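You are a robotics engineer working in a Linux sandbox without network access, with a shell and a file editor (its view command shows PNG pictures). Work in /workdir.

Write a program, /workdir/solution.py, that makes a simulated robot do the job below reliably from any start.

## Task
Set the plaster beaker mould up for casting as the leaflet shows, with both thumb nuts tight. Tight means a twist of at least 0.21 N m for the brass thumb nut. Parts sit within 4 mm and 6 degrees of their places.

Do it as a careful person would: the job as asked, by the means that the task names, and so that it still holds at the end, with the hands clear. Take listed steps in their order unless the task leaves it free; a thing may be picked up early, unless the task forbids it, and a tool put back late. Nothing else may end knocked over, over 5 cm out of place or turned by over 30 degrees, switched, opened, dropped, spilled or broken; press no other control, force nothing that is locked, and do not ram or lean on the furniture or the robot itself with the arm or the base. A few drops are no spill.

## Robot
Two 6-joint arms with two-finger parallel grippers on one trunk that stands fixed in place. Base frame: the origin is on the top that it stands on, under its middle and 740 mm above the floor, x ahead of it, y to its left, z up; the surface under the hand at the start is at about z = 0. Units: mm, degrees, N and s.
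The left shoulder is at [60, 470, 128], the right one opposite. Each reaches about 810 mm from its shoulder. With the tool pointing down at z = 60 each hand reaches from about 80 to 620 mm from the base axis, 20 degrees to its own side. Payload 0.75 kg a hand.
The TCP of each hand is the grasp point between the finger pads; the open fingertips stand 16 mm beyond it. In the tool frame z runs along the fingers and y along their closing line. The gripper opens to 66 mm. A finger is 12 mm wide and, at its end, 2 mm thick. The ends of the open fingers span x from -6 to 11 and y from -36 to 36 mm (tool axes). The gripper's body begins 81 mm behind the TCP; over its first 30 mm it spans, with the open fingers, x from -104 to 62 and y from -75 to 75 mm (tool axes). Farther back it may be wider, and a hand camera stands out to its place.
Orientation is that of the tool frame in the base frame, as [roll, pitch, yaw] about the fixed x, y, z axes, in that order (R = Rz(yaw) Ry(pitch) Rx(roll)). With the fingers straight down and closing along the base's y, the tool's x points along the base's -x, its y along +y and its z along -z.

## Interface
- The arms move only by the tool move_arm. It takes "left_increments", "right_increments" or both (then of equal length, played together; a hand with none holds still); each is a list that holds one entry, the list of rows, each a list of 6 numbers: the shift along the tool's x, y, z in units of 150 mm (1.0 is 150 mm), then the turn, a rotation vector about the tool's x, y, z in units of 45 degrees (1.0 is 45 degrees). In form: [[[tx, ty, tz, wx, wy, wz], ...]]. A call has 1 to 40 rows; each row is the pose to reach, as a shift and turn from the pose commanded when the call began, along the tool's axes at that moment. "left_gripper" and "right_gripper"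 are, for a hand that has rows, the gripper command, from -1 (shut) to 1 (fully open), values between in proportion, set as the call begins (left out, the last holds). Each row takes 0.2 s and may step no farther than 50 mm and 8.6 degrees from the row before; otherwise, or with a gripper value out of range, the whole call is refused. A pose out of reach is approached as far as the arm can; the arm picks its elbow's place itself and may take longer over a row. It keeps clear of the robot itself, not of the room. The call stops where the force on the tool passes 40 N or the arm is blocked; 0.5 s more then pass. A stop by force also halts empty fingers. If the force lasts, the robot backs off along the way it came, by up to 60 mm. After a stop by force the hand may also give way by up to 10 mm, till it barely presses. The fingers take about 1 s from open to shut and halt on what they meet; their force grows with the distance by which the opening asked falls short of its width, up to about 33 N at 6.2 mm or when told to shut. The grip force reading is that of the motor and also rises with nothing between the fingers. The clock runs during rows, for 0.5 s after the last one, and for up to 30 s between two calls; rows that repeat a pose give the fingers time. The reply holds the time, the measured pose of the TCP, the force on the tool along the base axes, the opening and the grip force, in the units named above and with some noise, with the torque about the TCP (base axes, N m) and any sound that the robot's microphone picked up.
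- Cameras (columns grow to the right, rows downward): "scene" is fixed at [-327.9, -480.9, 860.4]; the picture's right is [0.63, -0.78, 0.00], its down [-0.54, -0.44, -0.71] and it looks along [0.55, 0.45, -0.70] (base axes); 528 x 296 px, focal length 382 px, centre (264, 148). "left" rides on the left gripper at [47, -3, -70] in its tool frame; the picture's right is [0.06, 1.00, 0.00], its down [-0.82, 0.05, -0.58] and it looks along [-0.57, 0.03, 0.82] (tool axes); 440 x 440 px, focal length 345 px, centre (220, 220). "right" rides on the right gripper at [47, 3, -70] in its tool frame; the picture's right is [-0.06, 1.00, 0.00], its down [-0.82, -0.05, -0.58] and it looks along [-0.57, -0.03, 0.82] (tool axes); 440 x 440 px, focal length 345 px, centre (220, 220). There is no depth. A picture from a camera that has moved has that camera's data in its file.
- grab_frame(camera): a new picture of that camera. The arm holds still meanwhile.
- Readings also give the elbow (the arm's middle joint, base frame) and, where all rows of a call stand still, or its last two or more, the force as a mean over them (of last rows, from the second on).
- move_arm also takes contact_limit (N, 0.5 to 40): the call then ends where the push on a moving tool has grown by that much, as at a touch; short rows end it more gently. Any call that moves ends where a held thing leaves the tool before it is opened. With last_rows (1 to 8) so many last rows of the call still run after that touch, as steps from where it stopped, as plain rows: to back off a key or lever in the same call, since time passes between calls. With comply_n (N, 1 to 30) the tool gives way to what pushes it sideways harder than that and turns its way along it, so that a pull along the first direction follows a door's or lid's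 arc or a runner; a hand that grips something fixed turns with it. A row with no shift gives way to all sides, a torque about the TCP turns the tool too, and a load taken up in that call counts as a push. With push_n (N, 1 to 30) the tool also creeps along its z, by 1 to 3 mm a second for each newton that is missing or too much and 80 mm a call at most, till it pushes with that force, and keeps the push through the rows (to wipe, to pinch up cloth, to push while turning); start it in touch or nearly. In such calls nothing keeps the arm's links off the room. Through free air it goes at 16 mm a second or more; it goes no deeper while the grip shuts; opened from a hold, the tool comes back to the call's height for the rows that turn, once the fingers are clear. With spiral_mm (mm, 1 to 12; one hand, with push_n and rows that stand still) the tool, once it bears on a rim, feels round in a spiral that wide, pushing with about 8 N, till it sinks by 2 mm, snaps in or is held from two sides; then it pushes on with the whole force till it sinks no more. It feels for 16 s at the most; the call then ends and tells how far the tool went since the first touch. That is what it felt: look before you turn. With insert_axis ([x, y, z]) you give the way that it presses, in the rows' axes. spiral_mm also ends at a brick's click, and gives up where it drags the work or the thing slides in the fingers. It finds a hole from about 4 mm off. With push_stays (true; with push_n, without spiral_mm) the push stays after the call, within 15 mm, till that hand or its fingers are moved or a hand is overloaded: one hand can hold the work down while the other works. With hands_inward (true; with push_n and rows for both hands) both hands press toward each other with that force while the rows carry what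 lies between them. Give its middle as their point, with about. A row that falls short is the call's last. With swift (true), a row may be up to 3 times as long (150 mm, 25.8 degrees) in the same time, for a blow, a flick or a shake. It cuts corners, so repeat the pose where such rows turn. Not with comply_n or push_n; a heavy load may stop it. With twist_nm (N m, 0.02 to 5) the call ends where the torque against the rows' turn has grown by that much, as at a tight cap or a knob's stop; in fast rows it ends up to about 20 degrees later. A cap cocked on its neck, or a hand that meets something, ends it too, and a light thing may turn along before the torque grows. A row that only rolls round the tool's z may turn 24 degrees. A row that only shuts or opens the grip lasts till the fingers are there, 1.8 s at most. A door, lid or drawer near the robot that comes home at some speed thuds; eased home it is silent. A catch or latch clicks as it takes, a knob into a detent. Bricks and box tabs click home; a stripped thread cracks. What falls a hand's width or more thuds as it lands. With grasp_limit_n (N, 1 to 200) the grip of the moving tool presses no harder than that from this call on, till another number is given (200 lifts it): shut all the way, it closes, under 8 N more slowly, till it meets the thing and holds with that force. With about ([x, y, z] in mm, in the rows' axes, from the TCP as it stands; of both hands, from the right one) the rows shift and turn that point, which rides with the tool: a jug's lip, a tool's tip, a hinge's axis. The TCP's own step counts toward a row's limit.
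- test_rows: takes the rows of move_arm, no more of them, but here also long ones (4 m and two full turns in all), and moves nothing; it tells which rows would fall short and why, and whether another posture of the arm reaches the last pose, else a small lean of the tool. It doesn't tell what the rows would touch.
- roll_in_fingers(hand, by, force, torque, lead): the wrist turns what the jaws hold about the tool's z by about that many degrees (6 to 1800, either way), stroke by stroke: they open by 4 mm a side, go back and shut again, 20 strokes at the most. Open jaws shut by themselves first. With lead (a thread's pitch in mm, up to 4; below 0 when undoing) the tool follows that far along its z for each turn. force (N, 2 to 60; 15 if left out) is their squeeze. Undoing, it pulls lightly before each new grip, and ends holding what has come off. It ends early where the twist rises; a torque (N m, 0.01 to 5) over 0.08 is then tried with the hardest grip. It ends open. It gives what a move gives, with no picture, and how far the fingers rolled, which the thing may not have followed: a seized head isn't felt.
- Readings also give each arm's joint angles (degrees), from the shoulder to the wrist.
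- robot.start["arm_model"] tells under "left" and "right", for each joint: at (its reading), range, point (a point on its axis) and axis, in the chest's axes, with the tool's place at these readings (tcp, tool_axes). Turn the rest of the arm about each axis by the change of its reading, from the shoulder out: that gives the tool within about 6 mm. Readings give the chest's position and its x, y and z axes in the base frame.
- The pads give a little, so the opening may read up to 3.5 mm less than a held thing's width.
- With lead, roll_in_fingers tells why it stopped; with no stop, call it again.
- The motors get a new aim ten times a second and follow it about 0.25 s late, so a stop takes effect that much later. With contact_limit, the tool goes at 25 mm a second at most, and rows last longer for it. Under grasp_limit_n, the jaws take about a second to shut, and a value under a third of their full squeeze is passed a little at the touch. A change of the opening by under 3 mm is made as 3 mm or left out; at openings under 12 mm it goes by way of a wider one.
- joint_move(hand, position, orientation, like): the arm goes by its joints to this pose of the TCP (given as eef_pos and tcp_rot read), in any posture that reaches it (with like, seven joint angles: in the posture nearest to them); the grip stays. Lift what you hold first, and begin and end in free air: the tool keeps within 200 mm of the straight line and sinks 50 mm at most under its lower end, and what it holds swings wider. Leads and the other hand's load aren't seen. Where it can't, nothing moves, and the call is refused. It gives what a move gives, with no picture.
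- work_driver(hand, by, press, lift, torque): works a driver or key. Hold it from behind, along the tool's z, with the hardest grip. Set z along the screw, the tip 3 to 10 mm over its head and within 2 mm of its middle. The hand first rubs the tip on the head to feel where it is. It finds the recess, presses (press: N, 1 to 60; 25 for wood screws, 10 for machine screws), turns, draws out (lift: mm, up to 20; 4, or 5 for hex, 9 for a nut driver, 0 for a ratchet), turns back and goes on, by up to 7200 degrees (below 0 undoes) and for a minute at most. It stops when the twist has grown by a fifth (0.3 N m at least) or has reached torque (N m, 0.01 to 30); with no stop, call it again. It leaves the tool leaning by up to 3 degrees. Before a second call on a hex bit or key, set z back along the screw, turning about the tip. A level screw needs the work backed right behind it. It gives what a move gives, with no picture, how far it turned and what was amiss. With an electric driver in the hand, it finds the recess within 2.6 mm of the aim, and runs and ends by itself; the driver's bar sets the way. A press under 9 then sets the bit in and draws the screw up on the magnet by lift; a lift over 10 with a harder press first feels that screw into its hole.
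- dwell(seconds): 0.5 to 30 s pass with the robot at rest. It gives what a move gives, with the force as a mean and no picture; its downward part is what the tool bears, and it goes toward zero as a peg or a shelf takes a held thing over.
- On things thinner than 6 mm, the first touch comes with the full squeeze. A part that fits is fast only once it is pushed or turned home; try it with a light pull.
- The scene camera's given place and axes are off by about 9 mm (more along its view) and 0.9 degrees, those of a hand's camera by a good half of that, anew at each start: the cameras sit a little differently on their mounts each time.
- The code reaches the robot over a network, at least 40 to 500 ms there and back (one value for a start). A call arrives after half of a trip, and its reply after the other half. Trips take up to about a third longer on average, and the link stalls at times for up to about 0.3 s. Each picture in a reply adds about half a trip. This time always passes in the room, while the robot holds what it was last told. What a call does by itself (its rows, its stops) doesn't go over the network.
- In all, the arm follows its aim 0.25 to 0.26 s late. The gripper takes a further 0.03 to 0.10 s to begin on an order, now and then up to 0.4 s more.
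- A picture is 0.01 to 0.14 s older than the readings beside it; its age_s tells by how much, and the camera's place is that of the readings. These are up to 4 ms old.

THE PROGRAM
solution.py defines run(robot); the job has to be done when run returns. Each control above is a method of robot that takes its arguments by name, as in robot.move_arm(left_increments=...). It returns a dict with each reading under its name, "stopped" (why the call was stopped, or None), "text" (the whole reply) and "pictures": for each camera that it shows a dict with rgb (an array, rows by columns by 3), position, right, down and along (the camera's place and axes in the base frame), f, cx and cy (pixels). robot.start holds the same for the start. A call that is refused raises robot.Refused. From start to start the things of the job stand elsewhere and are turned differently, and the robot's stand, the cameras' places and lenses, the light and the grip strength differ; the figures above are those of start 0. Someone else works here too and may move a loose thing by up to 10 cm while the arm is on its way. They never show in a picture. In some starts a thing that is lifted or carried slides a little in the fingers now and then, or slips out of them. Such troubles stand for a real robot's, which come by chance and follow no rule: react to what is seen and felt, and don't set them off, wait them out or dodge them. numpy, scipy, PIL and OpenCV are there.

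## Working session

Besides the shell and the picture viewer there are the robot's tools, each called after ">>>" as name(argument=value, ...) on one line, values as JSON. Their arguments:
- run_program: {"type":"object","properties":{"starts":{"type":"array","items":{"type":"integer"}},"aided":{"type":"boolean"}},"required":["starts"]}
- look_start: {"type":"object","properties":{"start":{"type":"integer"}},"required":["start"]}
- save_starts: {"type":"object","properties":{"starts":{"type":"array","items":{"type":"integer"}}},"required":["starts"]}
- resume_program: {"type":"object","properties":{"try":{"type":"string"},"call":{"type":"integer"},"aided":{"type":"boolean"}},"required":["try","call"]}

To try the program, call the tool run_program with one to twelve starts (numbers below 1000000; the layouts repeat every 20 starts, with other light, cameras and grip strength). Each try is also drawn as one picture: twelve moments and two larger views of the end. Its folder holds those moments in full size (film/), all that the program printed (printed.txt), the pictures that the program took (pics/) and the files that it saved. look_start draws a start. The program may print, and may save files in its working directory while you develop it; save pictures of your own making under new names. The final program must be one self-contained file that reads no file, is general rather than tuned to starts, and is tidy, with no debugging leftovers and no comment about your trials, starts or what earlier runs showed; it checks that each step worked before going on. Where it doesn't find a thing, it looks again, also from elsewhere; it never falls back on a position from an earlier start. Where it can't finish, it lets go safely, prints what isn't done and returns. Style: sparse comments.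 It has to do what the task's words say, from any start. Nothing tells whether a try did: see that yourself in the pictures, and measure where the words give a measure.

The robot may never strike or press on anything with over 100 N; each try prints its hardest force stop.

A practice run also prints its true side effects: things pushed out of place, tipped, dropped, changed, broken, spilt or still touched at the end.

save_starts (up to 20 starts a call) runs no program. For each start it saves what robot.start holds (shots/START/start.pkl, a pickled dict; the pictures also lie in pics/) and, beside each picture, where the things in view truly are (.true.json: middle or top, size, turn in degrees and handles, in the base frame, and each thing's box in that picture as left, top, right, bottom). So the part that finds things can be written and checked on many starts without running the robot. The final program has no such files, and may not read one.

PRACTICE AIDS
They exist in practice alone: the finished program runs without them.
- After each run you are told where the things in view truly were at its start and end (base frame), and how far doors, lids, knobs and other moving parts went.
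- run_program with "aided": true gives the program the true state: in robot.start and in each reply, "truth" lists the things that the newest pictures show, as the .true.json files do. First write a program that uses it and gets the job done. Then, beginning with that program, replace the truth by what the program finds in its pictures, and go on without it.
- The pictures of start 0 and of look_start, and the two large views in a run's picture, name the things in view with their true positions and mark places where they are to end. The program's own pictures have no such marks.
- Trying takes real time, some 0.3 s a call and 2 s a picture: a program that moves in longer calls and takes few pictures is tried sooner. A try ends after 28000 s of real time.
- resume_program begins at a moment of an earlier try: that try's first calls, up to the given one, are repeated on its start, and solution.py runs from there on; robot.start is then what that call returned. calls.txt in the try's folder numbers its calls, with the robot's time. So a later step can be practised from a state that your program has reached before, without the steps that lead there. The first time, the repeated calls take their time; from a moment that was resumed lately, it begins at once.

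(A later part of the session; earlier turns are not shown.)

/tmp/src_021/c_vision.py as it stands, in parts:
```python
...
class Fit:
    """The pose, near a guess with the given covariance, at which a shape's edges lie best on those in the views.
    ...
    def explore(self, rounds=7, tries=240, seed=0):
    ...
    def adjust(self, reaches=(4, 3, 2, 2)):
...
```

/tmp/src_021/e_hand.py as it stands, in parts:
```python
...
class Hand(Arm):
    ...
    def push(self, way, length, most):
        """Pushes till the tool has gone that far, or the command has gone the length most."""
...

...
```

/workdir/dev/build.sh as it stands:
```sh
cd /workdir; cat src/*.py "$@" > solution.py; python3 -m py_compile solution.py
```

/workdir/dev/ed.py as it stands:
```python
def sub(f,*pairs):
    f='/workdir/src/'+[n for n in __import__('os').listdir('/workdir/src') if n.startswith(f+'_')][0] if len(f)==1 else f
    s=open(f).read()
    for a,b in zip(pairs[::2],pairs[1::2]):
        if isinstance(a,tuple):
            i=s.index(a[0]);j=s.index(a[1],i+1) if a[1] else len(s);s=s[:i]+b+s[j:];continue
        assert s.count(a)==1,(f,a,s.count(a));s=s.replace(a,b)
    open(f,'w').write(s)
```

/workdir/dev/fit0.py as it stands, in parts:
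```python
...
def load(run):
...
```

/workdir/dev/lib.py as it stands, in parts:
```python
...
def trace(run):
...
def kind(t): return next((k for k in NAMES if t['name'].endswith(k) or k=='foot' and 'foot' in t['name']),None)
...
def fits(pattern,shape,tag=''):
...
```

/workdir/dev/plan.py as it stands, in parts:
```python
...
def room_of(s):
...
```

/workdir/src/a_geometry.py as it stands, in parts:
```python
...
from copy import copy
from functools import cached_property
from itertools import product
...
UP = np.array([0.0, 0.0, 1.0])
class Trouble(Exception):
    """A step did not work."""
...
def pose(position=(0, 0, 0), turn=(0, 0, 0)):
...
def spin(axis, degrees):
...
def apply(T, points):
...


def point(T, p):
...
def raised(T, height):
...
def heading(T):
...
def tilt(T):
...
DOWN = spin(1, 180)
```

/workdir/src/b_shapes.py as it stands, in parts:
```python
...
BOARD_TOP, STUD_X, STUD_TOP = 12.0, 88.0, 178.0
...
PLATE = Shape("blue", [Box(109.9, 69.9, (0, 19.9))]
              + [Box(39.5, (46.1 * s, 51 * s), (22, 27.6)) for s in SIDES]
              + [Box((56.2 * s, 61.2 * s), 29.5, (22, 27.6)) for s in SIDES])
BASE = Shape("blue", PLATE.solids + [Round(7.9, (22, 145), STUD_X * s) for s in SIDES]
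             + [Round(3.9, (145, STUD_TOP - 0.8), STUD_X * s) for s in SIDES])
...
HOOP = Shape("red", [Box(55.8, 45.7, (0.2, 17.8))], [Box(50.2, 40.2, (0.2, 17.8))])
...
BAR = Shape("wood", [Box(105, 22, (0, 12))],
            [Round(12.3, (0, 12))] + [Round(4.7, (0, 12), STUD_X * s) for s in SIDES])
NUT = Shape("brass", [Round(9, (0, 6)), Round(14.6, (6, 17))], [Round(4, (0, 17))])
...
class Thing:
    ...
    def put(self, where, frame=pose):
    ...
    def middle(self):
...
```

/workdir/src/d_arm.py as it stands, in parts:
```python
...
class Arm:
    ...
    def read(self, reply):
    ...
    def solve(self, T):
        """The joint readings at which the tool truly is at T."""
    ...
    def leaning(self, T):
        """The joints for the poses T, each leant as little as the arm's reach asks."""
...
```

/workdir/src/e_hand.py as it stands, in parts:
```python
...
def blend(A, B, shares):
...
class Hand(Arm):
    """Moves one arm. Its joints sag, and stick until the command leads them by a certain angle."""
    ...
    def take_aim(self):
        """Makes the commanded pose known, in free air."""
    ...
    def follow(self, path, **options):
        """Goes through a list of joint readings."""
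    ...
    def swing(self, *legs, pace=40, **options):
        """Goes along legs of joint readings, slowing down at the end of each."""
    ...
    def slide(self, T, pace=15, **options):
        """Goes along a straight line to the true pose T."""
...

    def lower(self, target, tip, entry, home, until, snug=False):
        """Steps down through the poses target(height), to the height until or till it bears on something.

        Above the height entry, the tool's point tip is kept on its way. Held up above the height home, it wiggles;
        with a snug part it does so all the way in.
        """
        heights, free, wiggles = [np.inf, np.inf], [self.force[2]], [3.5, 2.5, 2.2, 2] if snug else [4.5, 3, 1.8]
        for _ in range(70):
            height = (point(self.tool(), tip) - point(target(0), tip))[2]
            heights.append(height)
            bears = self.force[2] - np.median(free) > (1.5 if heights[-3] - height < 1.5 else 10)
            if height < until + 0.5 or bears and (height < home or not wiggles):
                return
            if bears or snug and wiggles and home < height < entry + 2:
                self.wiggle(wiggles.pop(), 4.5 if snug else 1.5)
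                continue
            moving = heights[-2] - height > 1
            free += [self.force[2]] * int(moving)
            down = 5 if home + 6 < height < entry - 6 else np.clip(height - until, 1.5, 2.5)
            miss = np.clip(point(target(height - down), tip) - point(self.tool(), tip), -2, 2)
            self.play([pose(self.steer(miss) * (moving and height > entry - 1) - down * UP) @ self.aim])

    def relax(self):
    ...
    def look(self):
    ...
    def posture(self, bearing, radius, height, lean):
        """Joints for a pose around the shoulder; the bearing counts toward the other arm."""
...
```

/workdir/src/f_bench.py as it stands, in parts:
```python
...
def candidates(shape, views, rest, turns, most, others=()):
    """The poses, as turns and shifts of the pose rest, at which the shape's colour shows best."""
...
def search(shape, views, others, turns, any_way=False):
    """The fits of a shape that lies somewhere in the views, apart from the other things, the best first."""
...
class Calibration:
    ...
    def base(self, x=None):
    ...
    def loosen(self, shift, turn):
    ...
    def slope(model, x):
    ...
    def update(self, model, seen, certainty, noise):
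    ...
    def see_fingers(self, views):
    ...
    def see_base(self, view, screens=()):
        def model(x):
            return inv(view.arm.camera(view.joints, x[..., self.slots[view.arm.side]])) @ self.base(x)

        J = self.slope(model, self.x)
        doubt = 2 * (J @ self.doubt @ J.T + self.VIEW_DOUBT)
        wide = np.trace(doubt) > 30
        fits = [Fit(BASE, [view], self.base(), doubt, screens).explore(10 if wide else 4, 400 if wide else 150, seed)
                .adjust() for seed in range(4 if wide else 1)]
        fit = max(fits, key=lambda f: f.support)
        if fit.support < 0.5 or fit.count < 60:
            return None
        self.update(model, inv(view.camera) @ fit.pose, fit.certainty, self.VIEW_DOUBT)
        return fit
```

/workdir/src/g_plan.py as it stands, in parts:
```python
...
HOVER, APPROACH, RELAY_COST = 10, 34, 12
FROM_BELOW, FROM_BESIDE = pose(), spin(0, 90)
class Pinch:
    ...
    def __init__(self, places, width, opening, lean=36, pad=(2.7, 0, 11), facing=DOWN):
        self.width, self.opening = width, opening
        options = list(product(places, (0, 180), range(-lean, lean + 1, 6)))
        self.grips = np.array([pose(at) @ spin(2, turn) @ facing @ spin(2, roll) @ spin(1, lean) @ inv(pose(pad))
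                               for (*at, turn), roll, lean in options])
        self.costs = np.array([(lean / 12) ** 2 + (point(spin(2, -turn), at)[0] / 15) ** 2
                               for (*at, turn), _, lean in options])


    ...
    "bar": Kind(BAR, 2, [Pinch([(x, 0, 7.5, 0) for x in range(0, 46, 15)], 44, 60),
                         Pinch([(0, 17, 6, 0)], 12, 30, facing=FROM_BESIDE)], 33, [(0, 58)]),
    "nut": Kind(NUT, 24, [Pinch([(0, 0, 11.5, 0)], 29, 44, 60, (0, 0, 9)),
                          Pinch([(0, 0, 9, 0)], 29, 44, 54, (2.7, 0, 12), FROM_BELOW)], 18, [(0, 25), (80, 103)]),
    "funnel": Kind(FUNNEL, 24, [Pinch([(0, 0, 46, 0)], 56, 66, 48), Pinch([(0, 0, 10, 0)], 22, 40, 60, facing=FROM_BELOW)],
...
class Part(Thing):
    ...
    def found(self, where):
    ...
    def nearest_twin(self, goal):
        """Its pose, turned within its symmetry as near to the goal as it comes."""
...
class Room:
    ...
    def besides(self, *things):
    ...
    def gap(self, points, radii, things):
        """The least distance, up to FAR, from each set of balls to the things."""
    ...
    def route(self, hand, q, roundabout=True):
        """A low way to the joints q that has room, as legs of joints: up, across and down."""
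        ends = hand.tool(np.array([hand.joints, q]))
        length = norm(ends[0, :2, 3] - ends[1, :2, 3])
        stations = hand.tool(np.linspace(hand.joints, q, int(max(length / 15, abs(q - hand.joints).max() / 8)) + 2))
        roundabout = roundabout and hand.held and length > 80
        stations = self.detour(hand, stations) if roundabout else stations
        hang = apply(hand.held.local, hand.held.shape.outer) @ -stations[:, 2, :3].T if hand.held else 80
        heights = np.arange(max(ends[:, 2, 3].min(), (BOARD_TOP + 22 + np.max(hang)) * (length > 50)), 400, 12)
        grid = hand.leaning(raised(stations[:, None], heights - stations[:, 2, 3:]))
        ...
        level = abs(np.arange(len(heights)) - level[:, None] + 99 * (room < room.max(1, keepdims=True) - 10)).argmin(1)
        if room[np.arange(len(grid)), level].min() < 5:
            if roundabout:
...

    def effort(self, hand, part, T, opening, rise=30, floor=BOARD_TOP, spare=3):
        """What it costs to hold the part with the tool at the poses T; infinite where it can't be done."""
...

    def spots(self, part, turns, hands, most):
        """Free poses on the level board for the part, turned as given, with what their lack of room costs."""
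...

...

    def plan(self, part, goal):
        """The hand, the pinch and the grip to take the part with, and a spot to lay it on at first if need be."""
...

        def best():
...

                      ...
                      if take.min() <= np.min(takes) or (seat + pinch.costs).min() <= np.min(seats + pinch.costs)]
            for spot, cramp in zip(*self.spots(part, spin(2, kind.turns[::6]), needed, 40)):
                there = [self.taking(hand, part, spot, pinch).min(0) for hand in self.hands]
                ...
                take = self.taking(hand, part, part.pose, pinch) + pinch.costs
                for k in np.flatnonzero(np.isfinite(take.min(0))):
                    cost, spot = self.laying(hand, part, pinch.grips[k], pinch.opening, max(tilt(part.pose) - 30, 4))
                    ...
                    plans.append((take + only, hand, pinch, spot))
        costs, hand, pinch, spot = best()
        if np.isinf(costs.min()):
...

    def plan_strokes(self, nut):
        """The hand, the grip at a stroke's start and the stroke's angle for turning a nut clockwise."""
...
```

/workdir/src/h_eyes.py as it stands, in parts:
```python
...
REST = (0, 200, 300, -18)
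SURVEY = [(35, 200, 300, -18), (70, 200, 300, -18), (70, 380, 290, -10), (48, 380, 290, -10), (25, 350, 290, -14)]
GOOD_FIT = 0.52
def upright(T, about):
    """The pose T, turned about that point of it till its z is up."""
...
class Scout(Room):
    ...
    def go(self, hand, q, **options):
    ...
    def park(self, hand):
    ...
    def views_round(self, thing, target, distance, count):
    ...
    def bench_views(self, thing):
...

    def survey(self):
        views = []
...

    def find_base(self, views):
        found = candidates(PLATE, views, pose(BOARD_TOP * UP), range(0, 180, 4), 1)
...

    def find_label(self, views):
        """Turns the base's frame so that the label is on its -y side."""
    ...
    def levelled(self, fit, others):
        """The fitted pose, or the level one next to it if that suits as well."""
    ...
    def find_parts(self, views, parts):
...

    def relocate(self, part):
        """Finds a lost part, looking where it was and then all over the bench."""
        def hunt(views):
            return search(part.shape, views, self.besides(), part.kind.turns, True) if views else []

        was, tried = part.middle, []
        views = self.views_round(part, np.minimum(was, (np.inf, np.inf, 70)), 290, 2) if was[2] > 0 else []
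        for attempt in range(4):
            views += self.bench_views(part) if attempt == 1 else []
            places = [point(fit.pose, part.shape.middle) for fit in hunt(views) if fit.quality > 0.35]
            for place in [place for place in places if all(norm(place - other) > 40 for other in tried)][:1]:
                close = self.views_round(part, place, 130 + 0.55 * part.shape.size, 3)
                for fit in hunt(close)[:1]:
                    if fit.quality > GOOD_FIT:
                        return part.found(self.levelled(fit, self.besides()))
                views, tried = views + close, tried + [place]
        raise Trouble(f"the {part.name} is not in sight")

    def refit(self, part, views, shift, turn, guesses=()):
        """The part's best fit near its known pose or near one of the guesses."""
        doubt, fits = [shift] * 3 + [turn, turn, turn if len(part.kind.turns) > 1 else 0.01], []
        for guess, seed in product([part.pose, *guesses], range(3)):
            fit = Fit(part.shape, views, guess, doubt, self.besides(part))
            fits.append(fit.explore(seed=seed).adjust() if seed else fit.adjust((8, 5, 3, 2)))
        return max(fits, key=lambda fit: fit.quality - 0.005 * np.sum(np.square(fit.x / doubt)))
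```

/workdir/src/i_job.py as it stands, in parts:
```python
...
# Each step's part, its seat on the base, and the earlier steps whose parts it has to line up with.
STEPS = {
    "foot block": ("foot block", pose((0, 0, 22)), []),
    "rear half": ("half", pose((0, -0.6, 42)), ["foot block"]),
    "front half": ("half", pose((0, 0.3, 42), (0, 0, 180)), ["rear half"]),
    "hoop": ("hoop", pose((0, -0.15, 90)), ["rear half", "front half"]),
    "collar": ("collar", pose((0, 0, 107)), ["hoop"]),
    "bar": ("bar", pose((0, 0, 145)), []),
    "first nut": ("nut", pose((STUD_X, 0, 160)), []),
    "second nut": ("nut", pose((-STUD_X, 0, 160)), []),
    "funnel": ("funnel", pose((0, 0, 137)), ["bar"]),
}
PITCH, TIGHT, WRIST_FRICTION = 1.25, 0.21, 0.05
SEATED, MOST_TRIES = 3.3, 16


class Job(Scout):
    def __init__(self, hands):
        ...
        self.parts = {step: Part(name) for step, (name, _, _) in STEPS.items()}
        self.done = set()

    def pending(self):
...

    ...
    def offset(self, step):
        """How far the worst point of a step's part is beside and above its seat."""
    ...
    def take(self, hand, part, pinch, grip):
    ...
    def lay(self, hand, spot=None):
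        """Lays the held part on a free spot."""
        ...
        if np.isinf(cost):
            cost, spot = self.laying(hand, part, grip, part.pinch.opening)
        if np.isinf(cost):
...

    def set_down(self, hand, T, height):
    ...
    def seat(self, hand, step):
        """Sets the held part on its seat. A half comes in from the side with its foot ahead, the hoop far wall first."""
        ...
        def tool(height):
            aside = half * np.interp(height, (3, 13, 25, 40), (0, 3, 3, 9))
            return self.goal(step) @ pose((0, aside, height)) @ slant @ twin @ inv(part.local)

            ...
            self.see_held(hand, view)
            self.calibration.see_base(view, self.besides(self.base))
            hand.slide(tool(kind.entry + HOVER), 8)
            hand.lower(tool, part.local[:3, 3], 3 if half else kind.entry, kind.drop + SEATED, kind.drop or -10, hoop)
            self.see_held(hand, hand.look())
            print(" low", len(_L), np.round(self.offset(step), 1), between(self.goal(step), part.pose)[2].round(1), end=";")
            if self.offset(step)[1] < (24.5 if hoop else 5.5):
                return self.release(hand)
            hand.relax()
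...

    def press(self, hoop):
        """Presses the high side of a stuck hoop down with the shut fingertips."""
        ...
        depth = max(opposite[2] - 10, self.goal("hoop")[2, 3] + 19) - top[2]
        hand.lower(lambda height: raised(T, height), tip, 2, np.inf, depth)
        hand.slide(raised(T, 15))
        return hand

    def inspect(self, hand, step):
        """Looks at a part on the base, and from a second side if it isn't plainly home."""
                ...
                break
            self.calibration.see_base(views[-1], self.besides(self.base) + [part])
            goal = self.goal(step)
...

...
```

View /workdir/v/a.png

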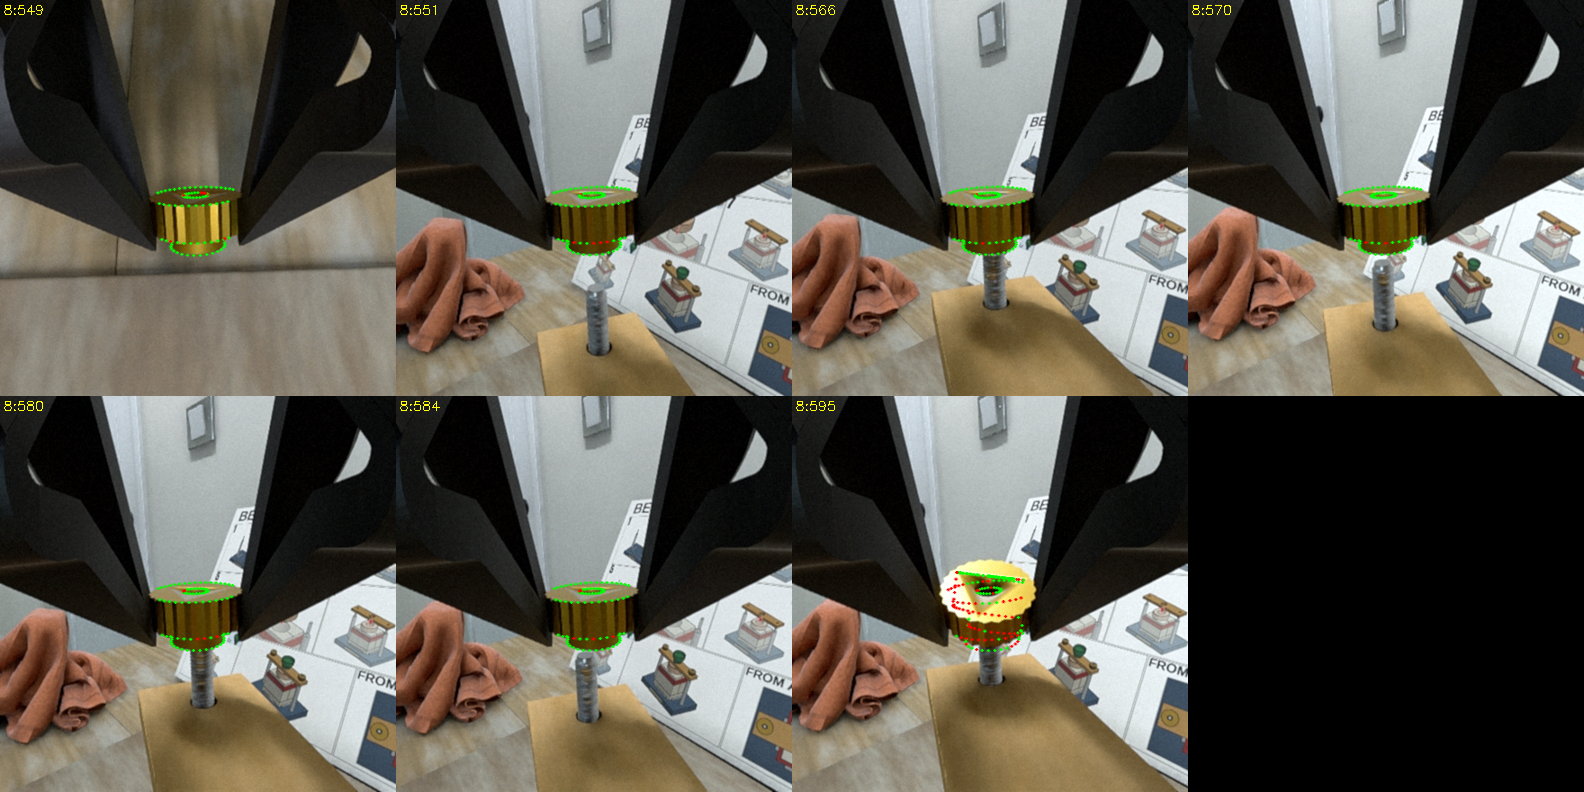

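```bash
cd /workdir; cat > /tmp/v.py <<'EOF'
exec(open('/workdir/dev/lib.py').read())
for run,end in (('024_start0',640),('024_start1',430),('024_start8',540)):
    F=pickle.load(open(f'runs/{run}/fits.pkl','rb'))
    print(run,*['%d:%d/%d/%.1f'%(f['n'],100*f['support'],f['count'],np.sqrt(f['x']@inv(f['doubt'])@f['x'])) if f['shape'] else '%d:-'%f['n'] for f in F if f['tag']=='base' and 50<f['n']<end][::1])
EOF
python3 /tmp/v.py
```

```text
024_start0 60:- 76:89/260/1.5 88:- 105:88/260/1.0 117:- 136:77/260/1.1 149:- 165:- 180:- 233:- 254:82/247/2.6 256:84/260/1.2 277:81/216/1.3 280:77/260/0.7 290:72/260/0.9 292:89/260/0.8 303:86/260/1.6 305:84/260/1.4 321:83/236/1.5 323:87/260/1.2 334:87/260/1.2 336:87/260/0.9 348:83/260/0.9 351:81/241/1.4 370:86/260/0.9 372:86/260/1.8 385:92/260/0.9 398:75/93/2.0 415:86/260/0.8 428:- 454:91/220/1.0 466:93/227/1.5 481:90/260/0.6 614:94/87/0.3 631:95/250/2.9
024_start1 58:86/66/0.7 74:89/69/0.5 91:92/260/0.8 116:90/75/1.0 132:79/260/1.1 144:- 163:69/260/1.7 176:- 194:77/244/1.7 196:89/260/1.8 209:91/260/1.5 228:88/260/1.1 231:94/260/1.5 248:77/260/0.5 250:78/260/0.5 269:88/260/1.7 272:85/260/1.5 289:73/260/0.3 291:76/260/0.6 306:80/260/1.5 309:87/260/0.9 323:73/260/0.5 335:71/190/1.4 348:80/260/0.5 361:- 388:90/260/1.2 400:84/176/0.7 418:89/260/0.5
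024_start8 58:93/75/0.7 75:77/260/0.4 87:- 106:83/260/0.9 118:- 137:86/260/0.3 150:76/260/1.3 172:89/260/0.8 174:80/260/1.4 186:75/260/0.7 188:74/260/0.8 197:70/260/1.1 199:77/260/0.9 208:65/260/1.0 210:77/260/0.7 221:72/260/0.3 223:80/260/0.9 233:72/260/0.8 235:76/260/0.6 253:64/260/0.8 255:78/260/0.7 275:61/260/1.0 277:81/260/1.0 294:72/260/0.9 296:78/260/0.7 308:95/260/0.6 321:90/69/0.7 338:78/260/0.6 351:- 378:81/168/1.3 391:- 406:92/108/0.6
```

```bash
cd /workdir; cp -r src /tmp/src_024; python3 - <<'EOF'
exec(open('dev/ed.py').read())
sub('e','def lower(self, target, tip, entry, home, until, snug=False):','def lower(self, target, tip, entry, home, until, snug=False, push=1.5):',
'to the height until or till it bears on something.','to the height until or till it bears with that push.',
'(1.5 if heights[-3] - height < 1.5 else 10)','push + (0 if heights[-3] - height < 1.5 else 8.5)')
sub('f',('        J = self.slope(model, self.x)\n        doubt = 2',None),'''        def best_fit():
            J = self.slope(model, self.x)
            doubt = 2 * (J @ self.doubt @ J.T + self.VIEW_DOUBT)
            rounds, tries, seeds = (10, 400, 4) if np.trace(doubt) > 30 else (4, 150, 1)
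            return max((Fit(BASE, [view], self.base(), doubt, screens).explore(rounds, tries, seed).adjust()
                        for seed in range(seeds)), key=lambda fit: fit.support)

        fit, before = best_fit(), self.doubt.copy()
        if fit.count > 150 and (fit.support < 0.6 or fit.x @ inv(fit.doubt) @ fit.x > 9):
            self.loosen(8, 4)
            moved = best_fit()
            fit, self.doubt = (moved, self.doubt) if moved.support > max(0.6, fit.support - 0.02) else (fit, before)
        if fit.support < 0.5 or fit.count < 60:
            return None
        self.update(model, inv(view.camera) @ fit.pose, fit.certainty, self.VIEW_DOUBT)
        return fit


''')
sub('g',('    def spots(','    def plan('),'''    def places(self, part, hands, count):
        """The roomiest places on the level board in easy reach of the hands, some way apart."""
        board = cv2.convexHull(np.float32(self.level))
        grid = np.array(list(product(*(np.arange(lo, hi, 15) for lo, hi in zip(board.min(0)[0], board.max(0)[0])), [30])))
        inset = np.array([cv2.pointPolygonTest(board, (float(x), float(y)), True) for x, y, _ in grid])
        reach = norm(grid[:, None, :2] - [hand.shoulder[:2] for hand in hands], axis=2)
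        merit = self.gap(grid[:, None], part.shape.size / 3, self.besides(part)) + 3 * np.minimum(inset, 10) \\
            - abs(reach - 400).max(1) / 4
        places = []
        for _ in range(count):
            places.append(grid[merit.argmax()] * (1, 1, 0) + BOARD_TOP * UP)
            merit[norm(grid - grid[merit.argmax()], axis=1) < 35] = -np.inf
        return np.array(places)

    def spots(self, part, places, turns):
        """The free poses of the part at the places, turned as given, with what their lack of room costs."""
        outline = apply(turns, part.shape.outer)
        poses = (pose(places[:, None] - np.c_[outline.mean(1)[:, :2], outline[..., 2].min(1)]) @ turns).reshape(-1, 4, 4)
        gaps = self.gap(apply(poses, np.vstack([part.shape.outer, part.shape.middle])), 0, self.besides(part))
        return poses[gaps > 12], 60 / gaps[gaps > 12]

    def laying(self, hand, part, places, grip, opening, steepest=180):
        """The cost and the pose of laying the part down in that grip, as nearly upright as can be."""
        sways = (-36, 0, 36) if part.shape in (HOOP, BAR) else (0,)
        sway, lean = np.array(list(product(sways, range(-60, 61, 3)))).T
        turns = DOWN @ spin(0, sway) @ spin(1, lean) @ inv(grip)
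        fitting = np.any([(lo <= tilt(turns)) & (tilt(turns) <= min(hi, steepest)) for lo, hi in part.kind.rests], 0)
        order = np.argsort((tilt(turns) / 2 + (lean / 25) ** 2)[fitting])
        for turn in turns[fitting][order][:12:2]:
            spots, costs = self.spots(part, places, spin(2, np.arange(0, 360, 30)) @ turn)
            costs = costs + self.effort(hand, part, spots @ grip, opening) + tilt(turn) / 2
            if np.isfinite(costs).any():
                return costs.min(), spots[costs.argmin()]
        return np.inf, None

''',
'''            for spot, cramp in zip(*self.spots(part, spin(2, kind.turns[::6]), needed, 40)):''','''            for spot, cramp in zip(*self.spots(part, self.places(part, needed, 8), spin(2, kind.turns[::6]))):''',
('''                for k in np.flatnonzero(np.isfinite(take.min(0))):''','''        costs, hand, pinch, spot = best()'''),
'''                places, steepest = self.places(part, [hand], 6), max(tilt(part.pose) - 30, 4)
                for k in np.argsort(take.min(0))[:24]:
                    if take[:, k].min() + 2 * RELAY_COST < best()[0].min():
                        cost, spot = self.laying(hand, part, places, pinch.grips[k], pinch.opening, steepest)
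                        only = np.where(np.arange(len(pinch.grips)) == k, cost + 2 * RELAY_COST, np.inf)
                        plans.append((take + only, hand, pinch, spot))
''',
'''        if room[np.arange(len(grid)), level].min() < 5:''','''        if room[np.arange(len(grid)), level].min() < np.clip(room[0].max() - 12, -20, 5):''',
'self.costs = np.array([(lean / 12) ** 2 + ','self.costs = np.array([abs(lean / 14) ** 2.7 + ')
sub('h',('    def relocate(','    def refit('),'''    def relocate(self, part):
        """Finds a lost part, looking where it was and then all over the bench."""
        def hunt(views):
            return search(part.shape, views, self.besides(), part.kind.turns, True) if views else []

        views, tried = self.views_round(part, part.middle, 270, 2) if part.middle[2] > -100 else [], []
        for attempt in range(5):
            views += self.bench_views(part) if attempt == 1 else []
            places = [point(fit.pose, part.shape.middle) for fit in hunt(views) if fit.quality > 0.35]
            for place in [place for place in places if all(norm(place - other) > 40 for other in tried)][:1]:
                close = self.views_round(part, place, 130 + 0.55 * part.shape.size, 3)
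                for fit in hunt(close)[:1]:
                    print(" hunt%.2f/%d" % (fit.quality, len(fit.views)), end="")
                    if fit.quality > GOOD_FIT and len(fit.views) > 1:
                        return part.found(self.levelled(fit, self.besides()))
                views, tried = views + close, tried + [place]
        raise Trouble(f"the {part.name} is not in sight")

    def check_base(self):
        """Looks at the base, and for it if it has gone from its place. Returns the views."""
        for _ in range(3):
            self.calibration.loosen(1, 0.5)
            views = self.views_round(self.base, point(self.base.pose, 80 * UP), 270, 2)
            if any([self.calibration.see_base(view, self.besides(self.base)) for view in views]):
                return views
            for _, T in candidates(PLATE, self.overview(), pose(BOARD_TOP * UP), range(0, 180, 4), 1):
                self.calibration.x[-3:] += *(T - self.base.pose)[:2, 3], (heading(inv(self.base.pose) @ T) + 90) % 180 - 90
                self.calibration.loosen(15, 6)
        raise Trouble("the base is not in sight")

''',
('    def survey(self):','    def find_base('),'''    def overview(self, shift=0):
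        views = []
        for hand in self.hands:
            self.park(hand.other)
            self.park(hand)
            for bearing, *place in SURVEY:
                hand.swing([hand.posture(bearing + shift, *place)])
                views.append(hand.look())
            hand.swing([hand.posture(*REST)])
        return views

    def survey(self):
        for hand in self.hands:
            rest = hand.posture(*REST)
            hand.swing([np.r_[hand.joints[0], rest[1:5], hand.joints[5]]], [rest])
            hand.take_aim()
        views = []
        for shift in (0, 8, -8):
            views += self.overview(shift)
            try:
                for hand in self.hands:
                    self.calibration.see_fingers([view for view in views if view.arm is hand])
                self.find_base(views)
                return views
            except Trouble as trouble:
                failure = trouble
        raise failure

''')
sub('i',('STEPS = {','class Job'),'''STEPS = {
    "foot block": ("foot block", pose((0, 0, 22)), []),
    "rear half": ("half", pose((0, 0, 42)), ["foot block"]),
    "front half": ("half", pose((0, 0, 42), (0, 0, 180)), ["rear half"]),
    "hoop": ("hoop", pose((0, 0, 90)), ["rear half", "front half"]),
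    "collar": ("collar", pose((0, 0, 108)), ["rear half", "front half"]),
    "bar": ("bar", pose((0, 0, 141.5)), []),
    "first nut": ("nut", pose((STUD_X, 0, 161)), []),
    "second nut": ("nut", pose((-STUD_X, 0, 161)), []),
    "funnel": ("funnel", pose((0, 0, 133.5)), ["bar"]),
}
PITCH, THREAD, TIGHT, WRIST_FRICTION, NUT_SQUEEZE = 1.25, 7.5, 0.21, 0.05, 26
SEATED, FLUSH, MOST_TRIES = 3.3, 1.8, 20


''',
'''        self.done = set()
''','''        self.done, self.tries, self.presses = set(), Counter(), 0
''',
'''            cost, spot = self.laying(hand, part, grip, part.pinch.opening)''','''            cost, spot = self.laying(hand, part, self.places(part, [hand], 8), grip, part.pinch.opening)''',
'(0, 3, 3, 9))','(-0.8, 2.5, 2.5, 9))',
'''            self.calibration.see_base(view, self.besides(self.base))
            hand.slide''','''            self.calibration.see_base(view, self.besides(self.base))
            self.review(STEPS[step][2], [view])
            hand.slide''',
'''            if self.offset(step)[1] < (24.5 if hoop else 5.5):
''','''            if self.offset(step)[1] < (27 if hoop else 5.5):
                self.presses = 0
''',
'''        hand.lower(lambda height: raised(T, height), tip, 2, np.inf, depth)
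''','''        home, push = (np.inf, 9) if self.offset("hoop")[1] < 25.5 else (-3, 3)
        hand.lower(lambda height: raised(T, height), tip, 2, home, depth, push=push)
        self.presses += 1
''',
('            self.calibration.see_base(views[-1], self.besides(self.base) + [part])',None),'''            self.calibration.loosen(0.4, 0.2)
            self.calibration.see_base(views[-1], self.besides(self.base) + [part])
            goal = self.goal(step)
            part.put(part.nearest_twin(goal))
            fit = self.refit(part, views, 2, 3, blend(part.pose, goal, [0.5, 1]))
            part.put(fit.pose, self.base.frame)
            part.lost = fit.quality < GOOD_FIT
            self.review(STEPS[step][2], views)
            print(" saw", len(_L), "%.2f" % fit.quality, np.round(self.offset(step), 1), end=";")
            if self.seated(step):
                break

    def seated(self, step):
        beside, above = self.offset(step)
        flush = step == "front half" and self.tries[step] < 4
        return not self.parts[step].lost and above < SEATED and beside < (FLUSH if flush else SEATED)

    def settle(self, step):
        part = self.parts[step]
        part.put(upright(part.nearest_twin(self.goal(step)), part.shape.hi * UP), self.base.frame)

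    def review(self, steps, views):
        """Brings the poses of these steps' seated parts up to date."""
        for step in steps:
            fit = self.refit(self.parts[step], views, 1.2, 0.8)
            if fit.count > 70 and fit.quality > 0.6:
                self.parts[step].put(fit.pose)
                self.settle(step)

    def tighten(self, nut):
        """Turns a nut down in strokes till the wrist feels the twist asked for. The grip slips before the thread strips."""
        hand, grip, sweep = self.plan_strokes(nut)
        pinch, twists = nut.kind.pinches[0], []

        def tool(angle, height=0):
            return raised(nut.pose, height) @ spin(2, -angle) @ grip

        def turn(start, end):
            hand.follow(hand.solve(tool(np.linspace(start, end, int(abs(end - start) / 7.6) + 2)[1:])))
            return end

        def tight():
            return len(twists) > 1 and min(twists[-2:]) > TIGHT + (0.06 if len(twists) < 12 else 0.015)

        self.go(hand, hand.leaning(tool(0, 30)), opening=pinch.opening)
        seen = self.refit(nut, [hand.look()], 1.5, 0.2)
        nut.put(pose(seen.pose[:3, 3]) @ spin(2, heading(nut.pose)), self.base.frame)
        hand.slide(tool(0, 18))
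        hand.slide(tool(0), 6)
        for stroke in range(int(1.5 * THREAD / PITCH * 360 / sweep)):
            hand.grip(0, grasp_limit_n=NUT_SQUEEZE)
            angle = 0
            while angle < sweep and abs(hand.width - pinch.width) < 3.5 and not tight():
                angle = turn(angle, min(sweep, angle + (7 if twists else 45)))
                twist = hand.torque[2] - WRIST_FRICTION
                twists = twists + [twist] if max([twist] + twists[-3:]) > 0.09 else []
            hand.relax()
            hand.grip(pinch.opening)
            nut.put(raised(nut.pose, -PITCH * angle / 360), self.base.frame)
            if tight():
                print("tight", hand.side, round(tilt(grip @ DOWN)), stroke * sweep + round(angle), nut.local[2, 3].round(1), (100 * np.array(twists)).round().astype(int))
                return hand
            if angle < sweep or len(twists) > 60:
                break
            turn(sweep, 0)
        raise Trouble("the nut doesn't come tight")

    def advance(self, step):
        """Does the next thing that a step needs."""
        part = self.parts[step]
        beside, above = self.offset(step)
        if self.seated(step):
            self.settle(step)
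            if part.shape is NUT:
                hand = self.tighten(part)
                self.calibration.loosen(2, 1.5)
                self.inspect(hand, step)
                if part.lost or self.offset(step)[1] > SEATED - THREAD:
                    raise Trouble("the nut isn't down on the bar")
            print(" DONE", step, len(_L))
            self.done.add(step)
        elif part.shape is HOOP and beside < 6 and above < (29 if self.presses < 3 else 25):
            self.inspect(self.press(part), step)
        else:
            hand, pinch, grip, spot = self.plan(part, self.goal(step))
            print(hand.side[0], "l%d" % tilt(grip @ DOWN), "" if spot is None else "relay%d" % tilt(spot), end="")
            self.take(hand, part, pinch, grip)
            if spot is None:
                self.seat(hand, step)
                self.inspect(hand, step)
            else:
                self.lay(hand, spot)

    def let_go(self):
        """Lays down what a hand still holds: on a free spot, or else right below."""
        for hand in self.hands:
            part = hand.held
            for spot_wanted in (True, False):
                height = apply(part.pose, part.shape.outer)[:, 2].min() - BOARD_TOP if part else 0
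                try:
                    if hand.held and hand.width > max(2, part.pinch.width / 3):
                        self.lay(hand) if spot_wanted else self.set_down(hand, raised(hand.tool(), -height), height)
                except Trouble:
                    continue
            if hand.held:
                part.put(raised(part.pose, -0.8 * height))
                hand.held, part.lost = None, True

    def take_stock(self):
        """Finds what is lost, and undoes the last steps if their parts have been knocked off their seats."""
        views = self.check_base()
        for part in [part for part in self.parts.values() if part.lost]:
            self.relocate(part)
            print(" found", len(_L), part.middle.round(), round(tilt(part.pose)), end=";")
        for step in reversed([step for step in STEPS if step in self.done]):
            part = self.parts[step]
            if part.shape is not NUT and self.refit(part, views, 1, 0.7).quality < GOOD_FIT:
                self.inspect(views[-1].arm, step)
            self.review([step], views)
            if not self.seated(step):
                print(" UNDO", step, end="")
                self.done.discard(step)
                if part.lost:
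                    self.relocate(part)
            elif step != "front half":
                break

    def work(self):
        views = self.survey()
        self.find_parts(views, list(self.parts.values()))
        self.find_label(views)
        while self.pending():
            step = self.pending()[0]
            self.tries[step] += 1
            if self.tries[step] > MOST_TRIES:
                raise Trouble(f"the {step} can't be brought home")
            try:
                if any(part.lost for part in self.parts.values()):
                    self.take_stock()
                step = self.pending()[0]
                self.advance(step)
            except Trouble as trouble:
                print(" !", len(_L), str(trouble)[-95:][:50] if "row" in str(trouble) else trouble, end=";")
                self.let_go()
                self.parts[step].lost = True
                self.tries[step] += 1


def run(robot):
    hands = [Hand(robot, side) for side in ("left", "right")]
    hands[0].other, hands[1].other = hands[::-1]
    job = Job(hands)
    for action in (job.work, job.let_go, *(partial(job.park, hand) for hand in hands)):
        try:
            action()
        except Trouble as trouble:
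            print(f"Stopped: {trouble}.")
    print(f"Not done: {', '.join(job.pending())}." if job.pending() else "The mould is set up.")
''')
sub('a','import cached_property','import cached_property, partial')
sub('g','facing=FROM_BESIDE)], 33,','facing=FROM_BESIDE)], 36.5,','FROM_BELOW)], 18, [','FROM_BELOW)], 17, [')
EOF
sh dev/build.sh dev/tail.py; cat > /tmp/p1.py <<'EOF'
__name__='x'
exec(open('/workdir/dev/plan.py').read())
R=room_of(4)
for st,p in R.parts.items():
    t0=time.time();h,pi,G,spot=R.plan(p,R.goal(st));t1=time.time();c,s=R.laying(h,p,R.places(p,[h],8),G,pi.opening);print(st,h.side,round(tilt(G@DOWN)),spot is not None,'%.1f %.1f'%(t1-t0,time.time()-t1),round(c,1),s[:3,3]);p.found(R.goal(st))
EOF
python3 /tmp/p1.py
```

```text
foot block left 0 False 1.3 0.0 2.7 [449.43 273.86  12.  ]
rear half left 6 False 0.0 0.1 2.3 [418.82 310.55  12.  ]
front half left 6 False 0.0 0.1 2.3 [418.82 310.55  12.  ]
hoop right 6 False 0.3 0.0 2.4 [ 434.08 -220.38   11.8 ]
collar left 0 False 0.9 0.1 2.2 [417.11 289.18  12.  ]
bar right 36 False 4.4 0.0 5.4 [ 494.05 -218.85   12.  ]
first nut right 36 False 5.7 0.1 5.1 [ 312.88 -144.74   12.  ]
second nut right 12 False 1.0 0.1 2.8 [ 358.16 -204.77   12.  ]
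funnel right 30 False 0.5 0.1 3.7 [ 357.7  -204.76   12.  ]
```

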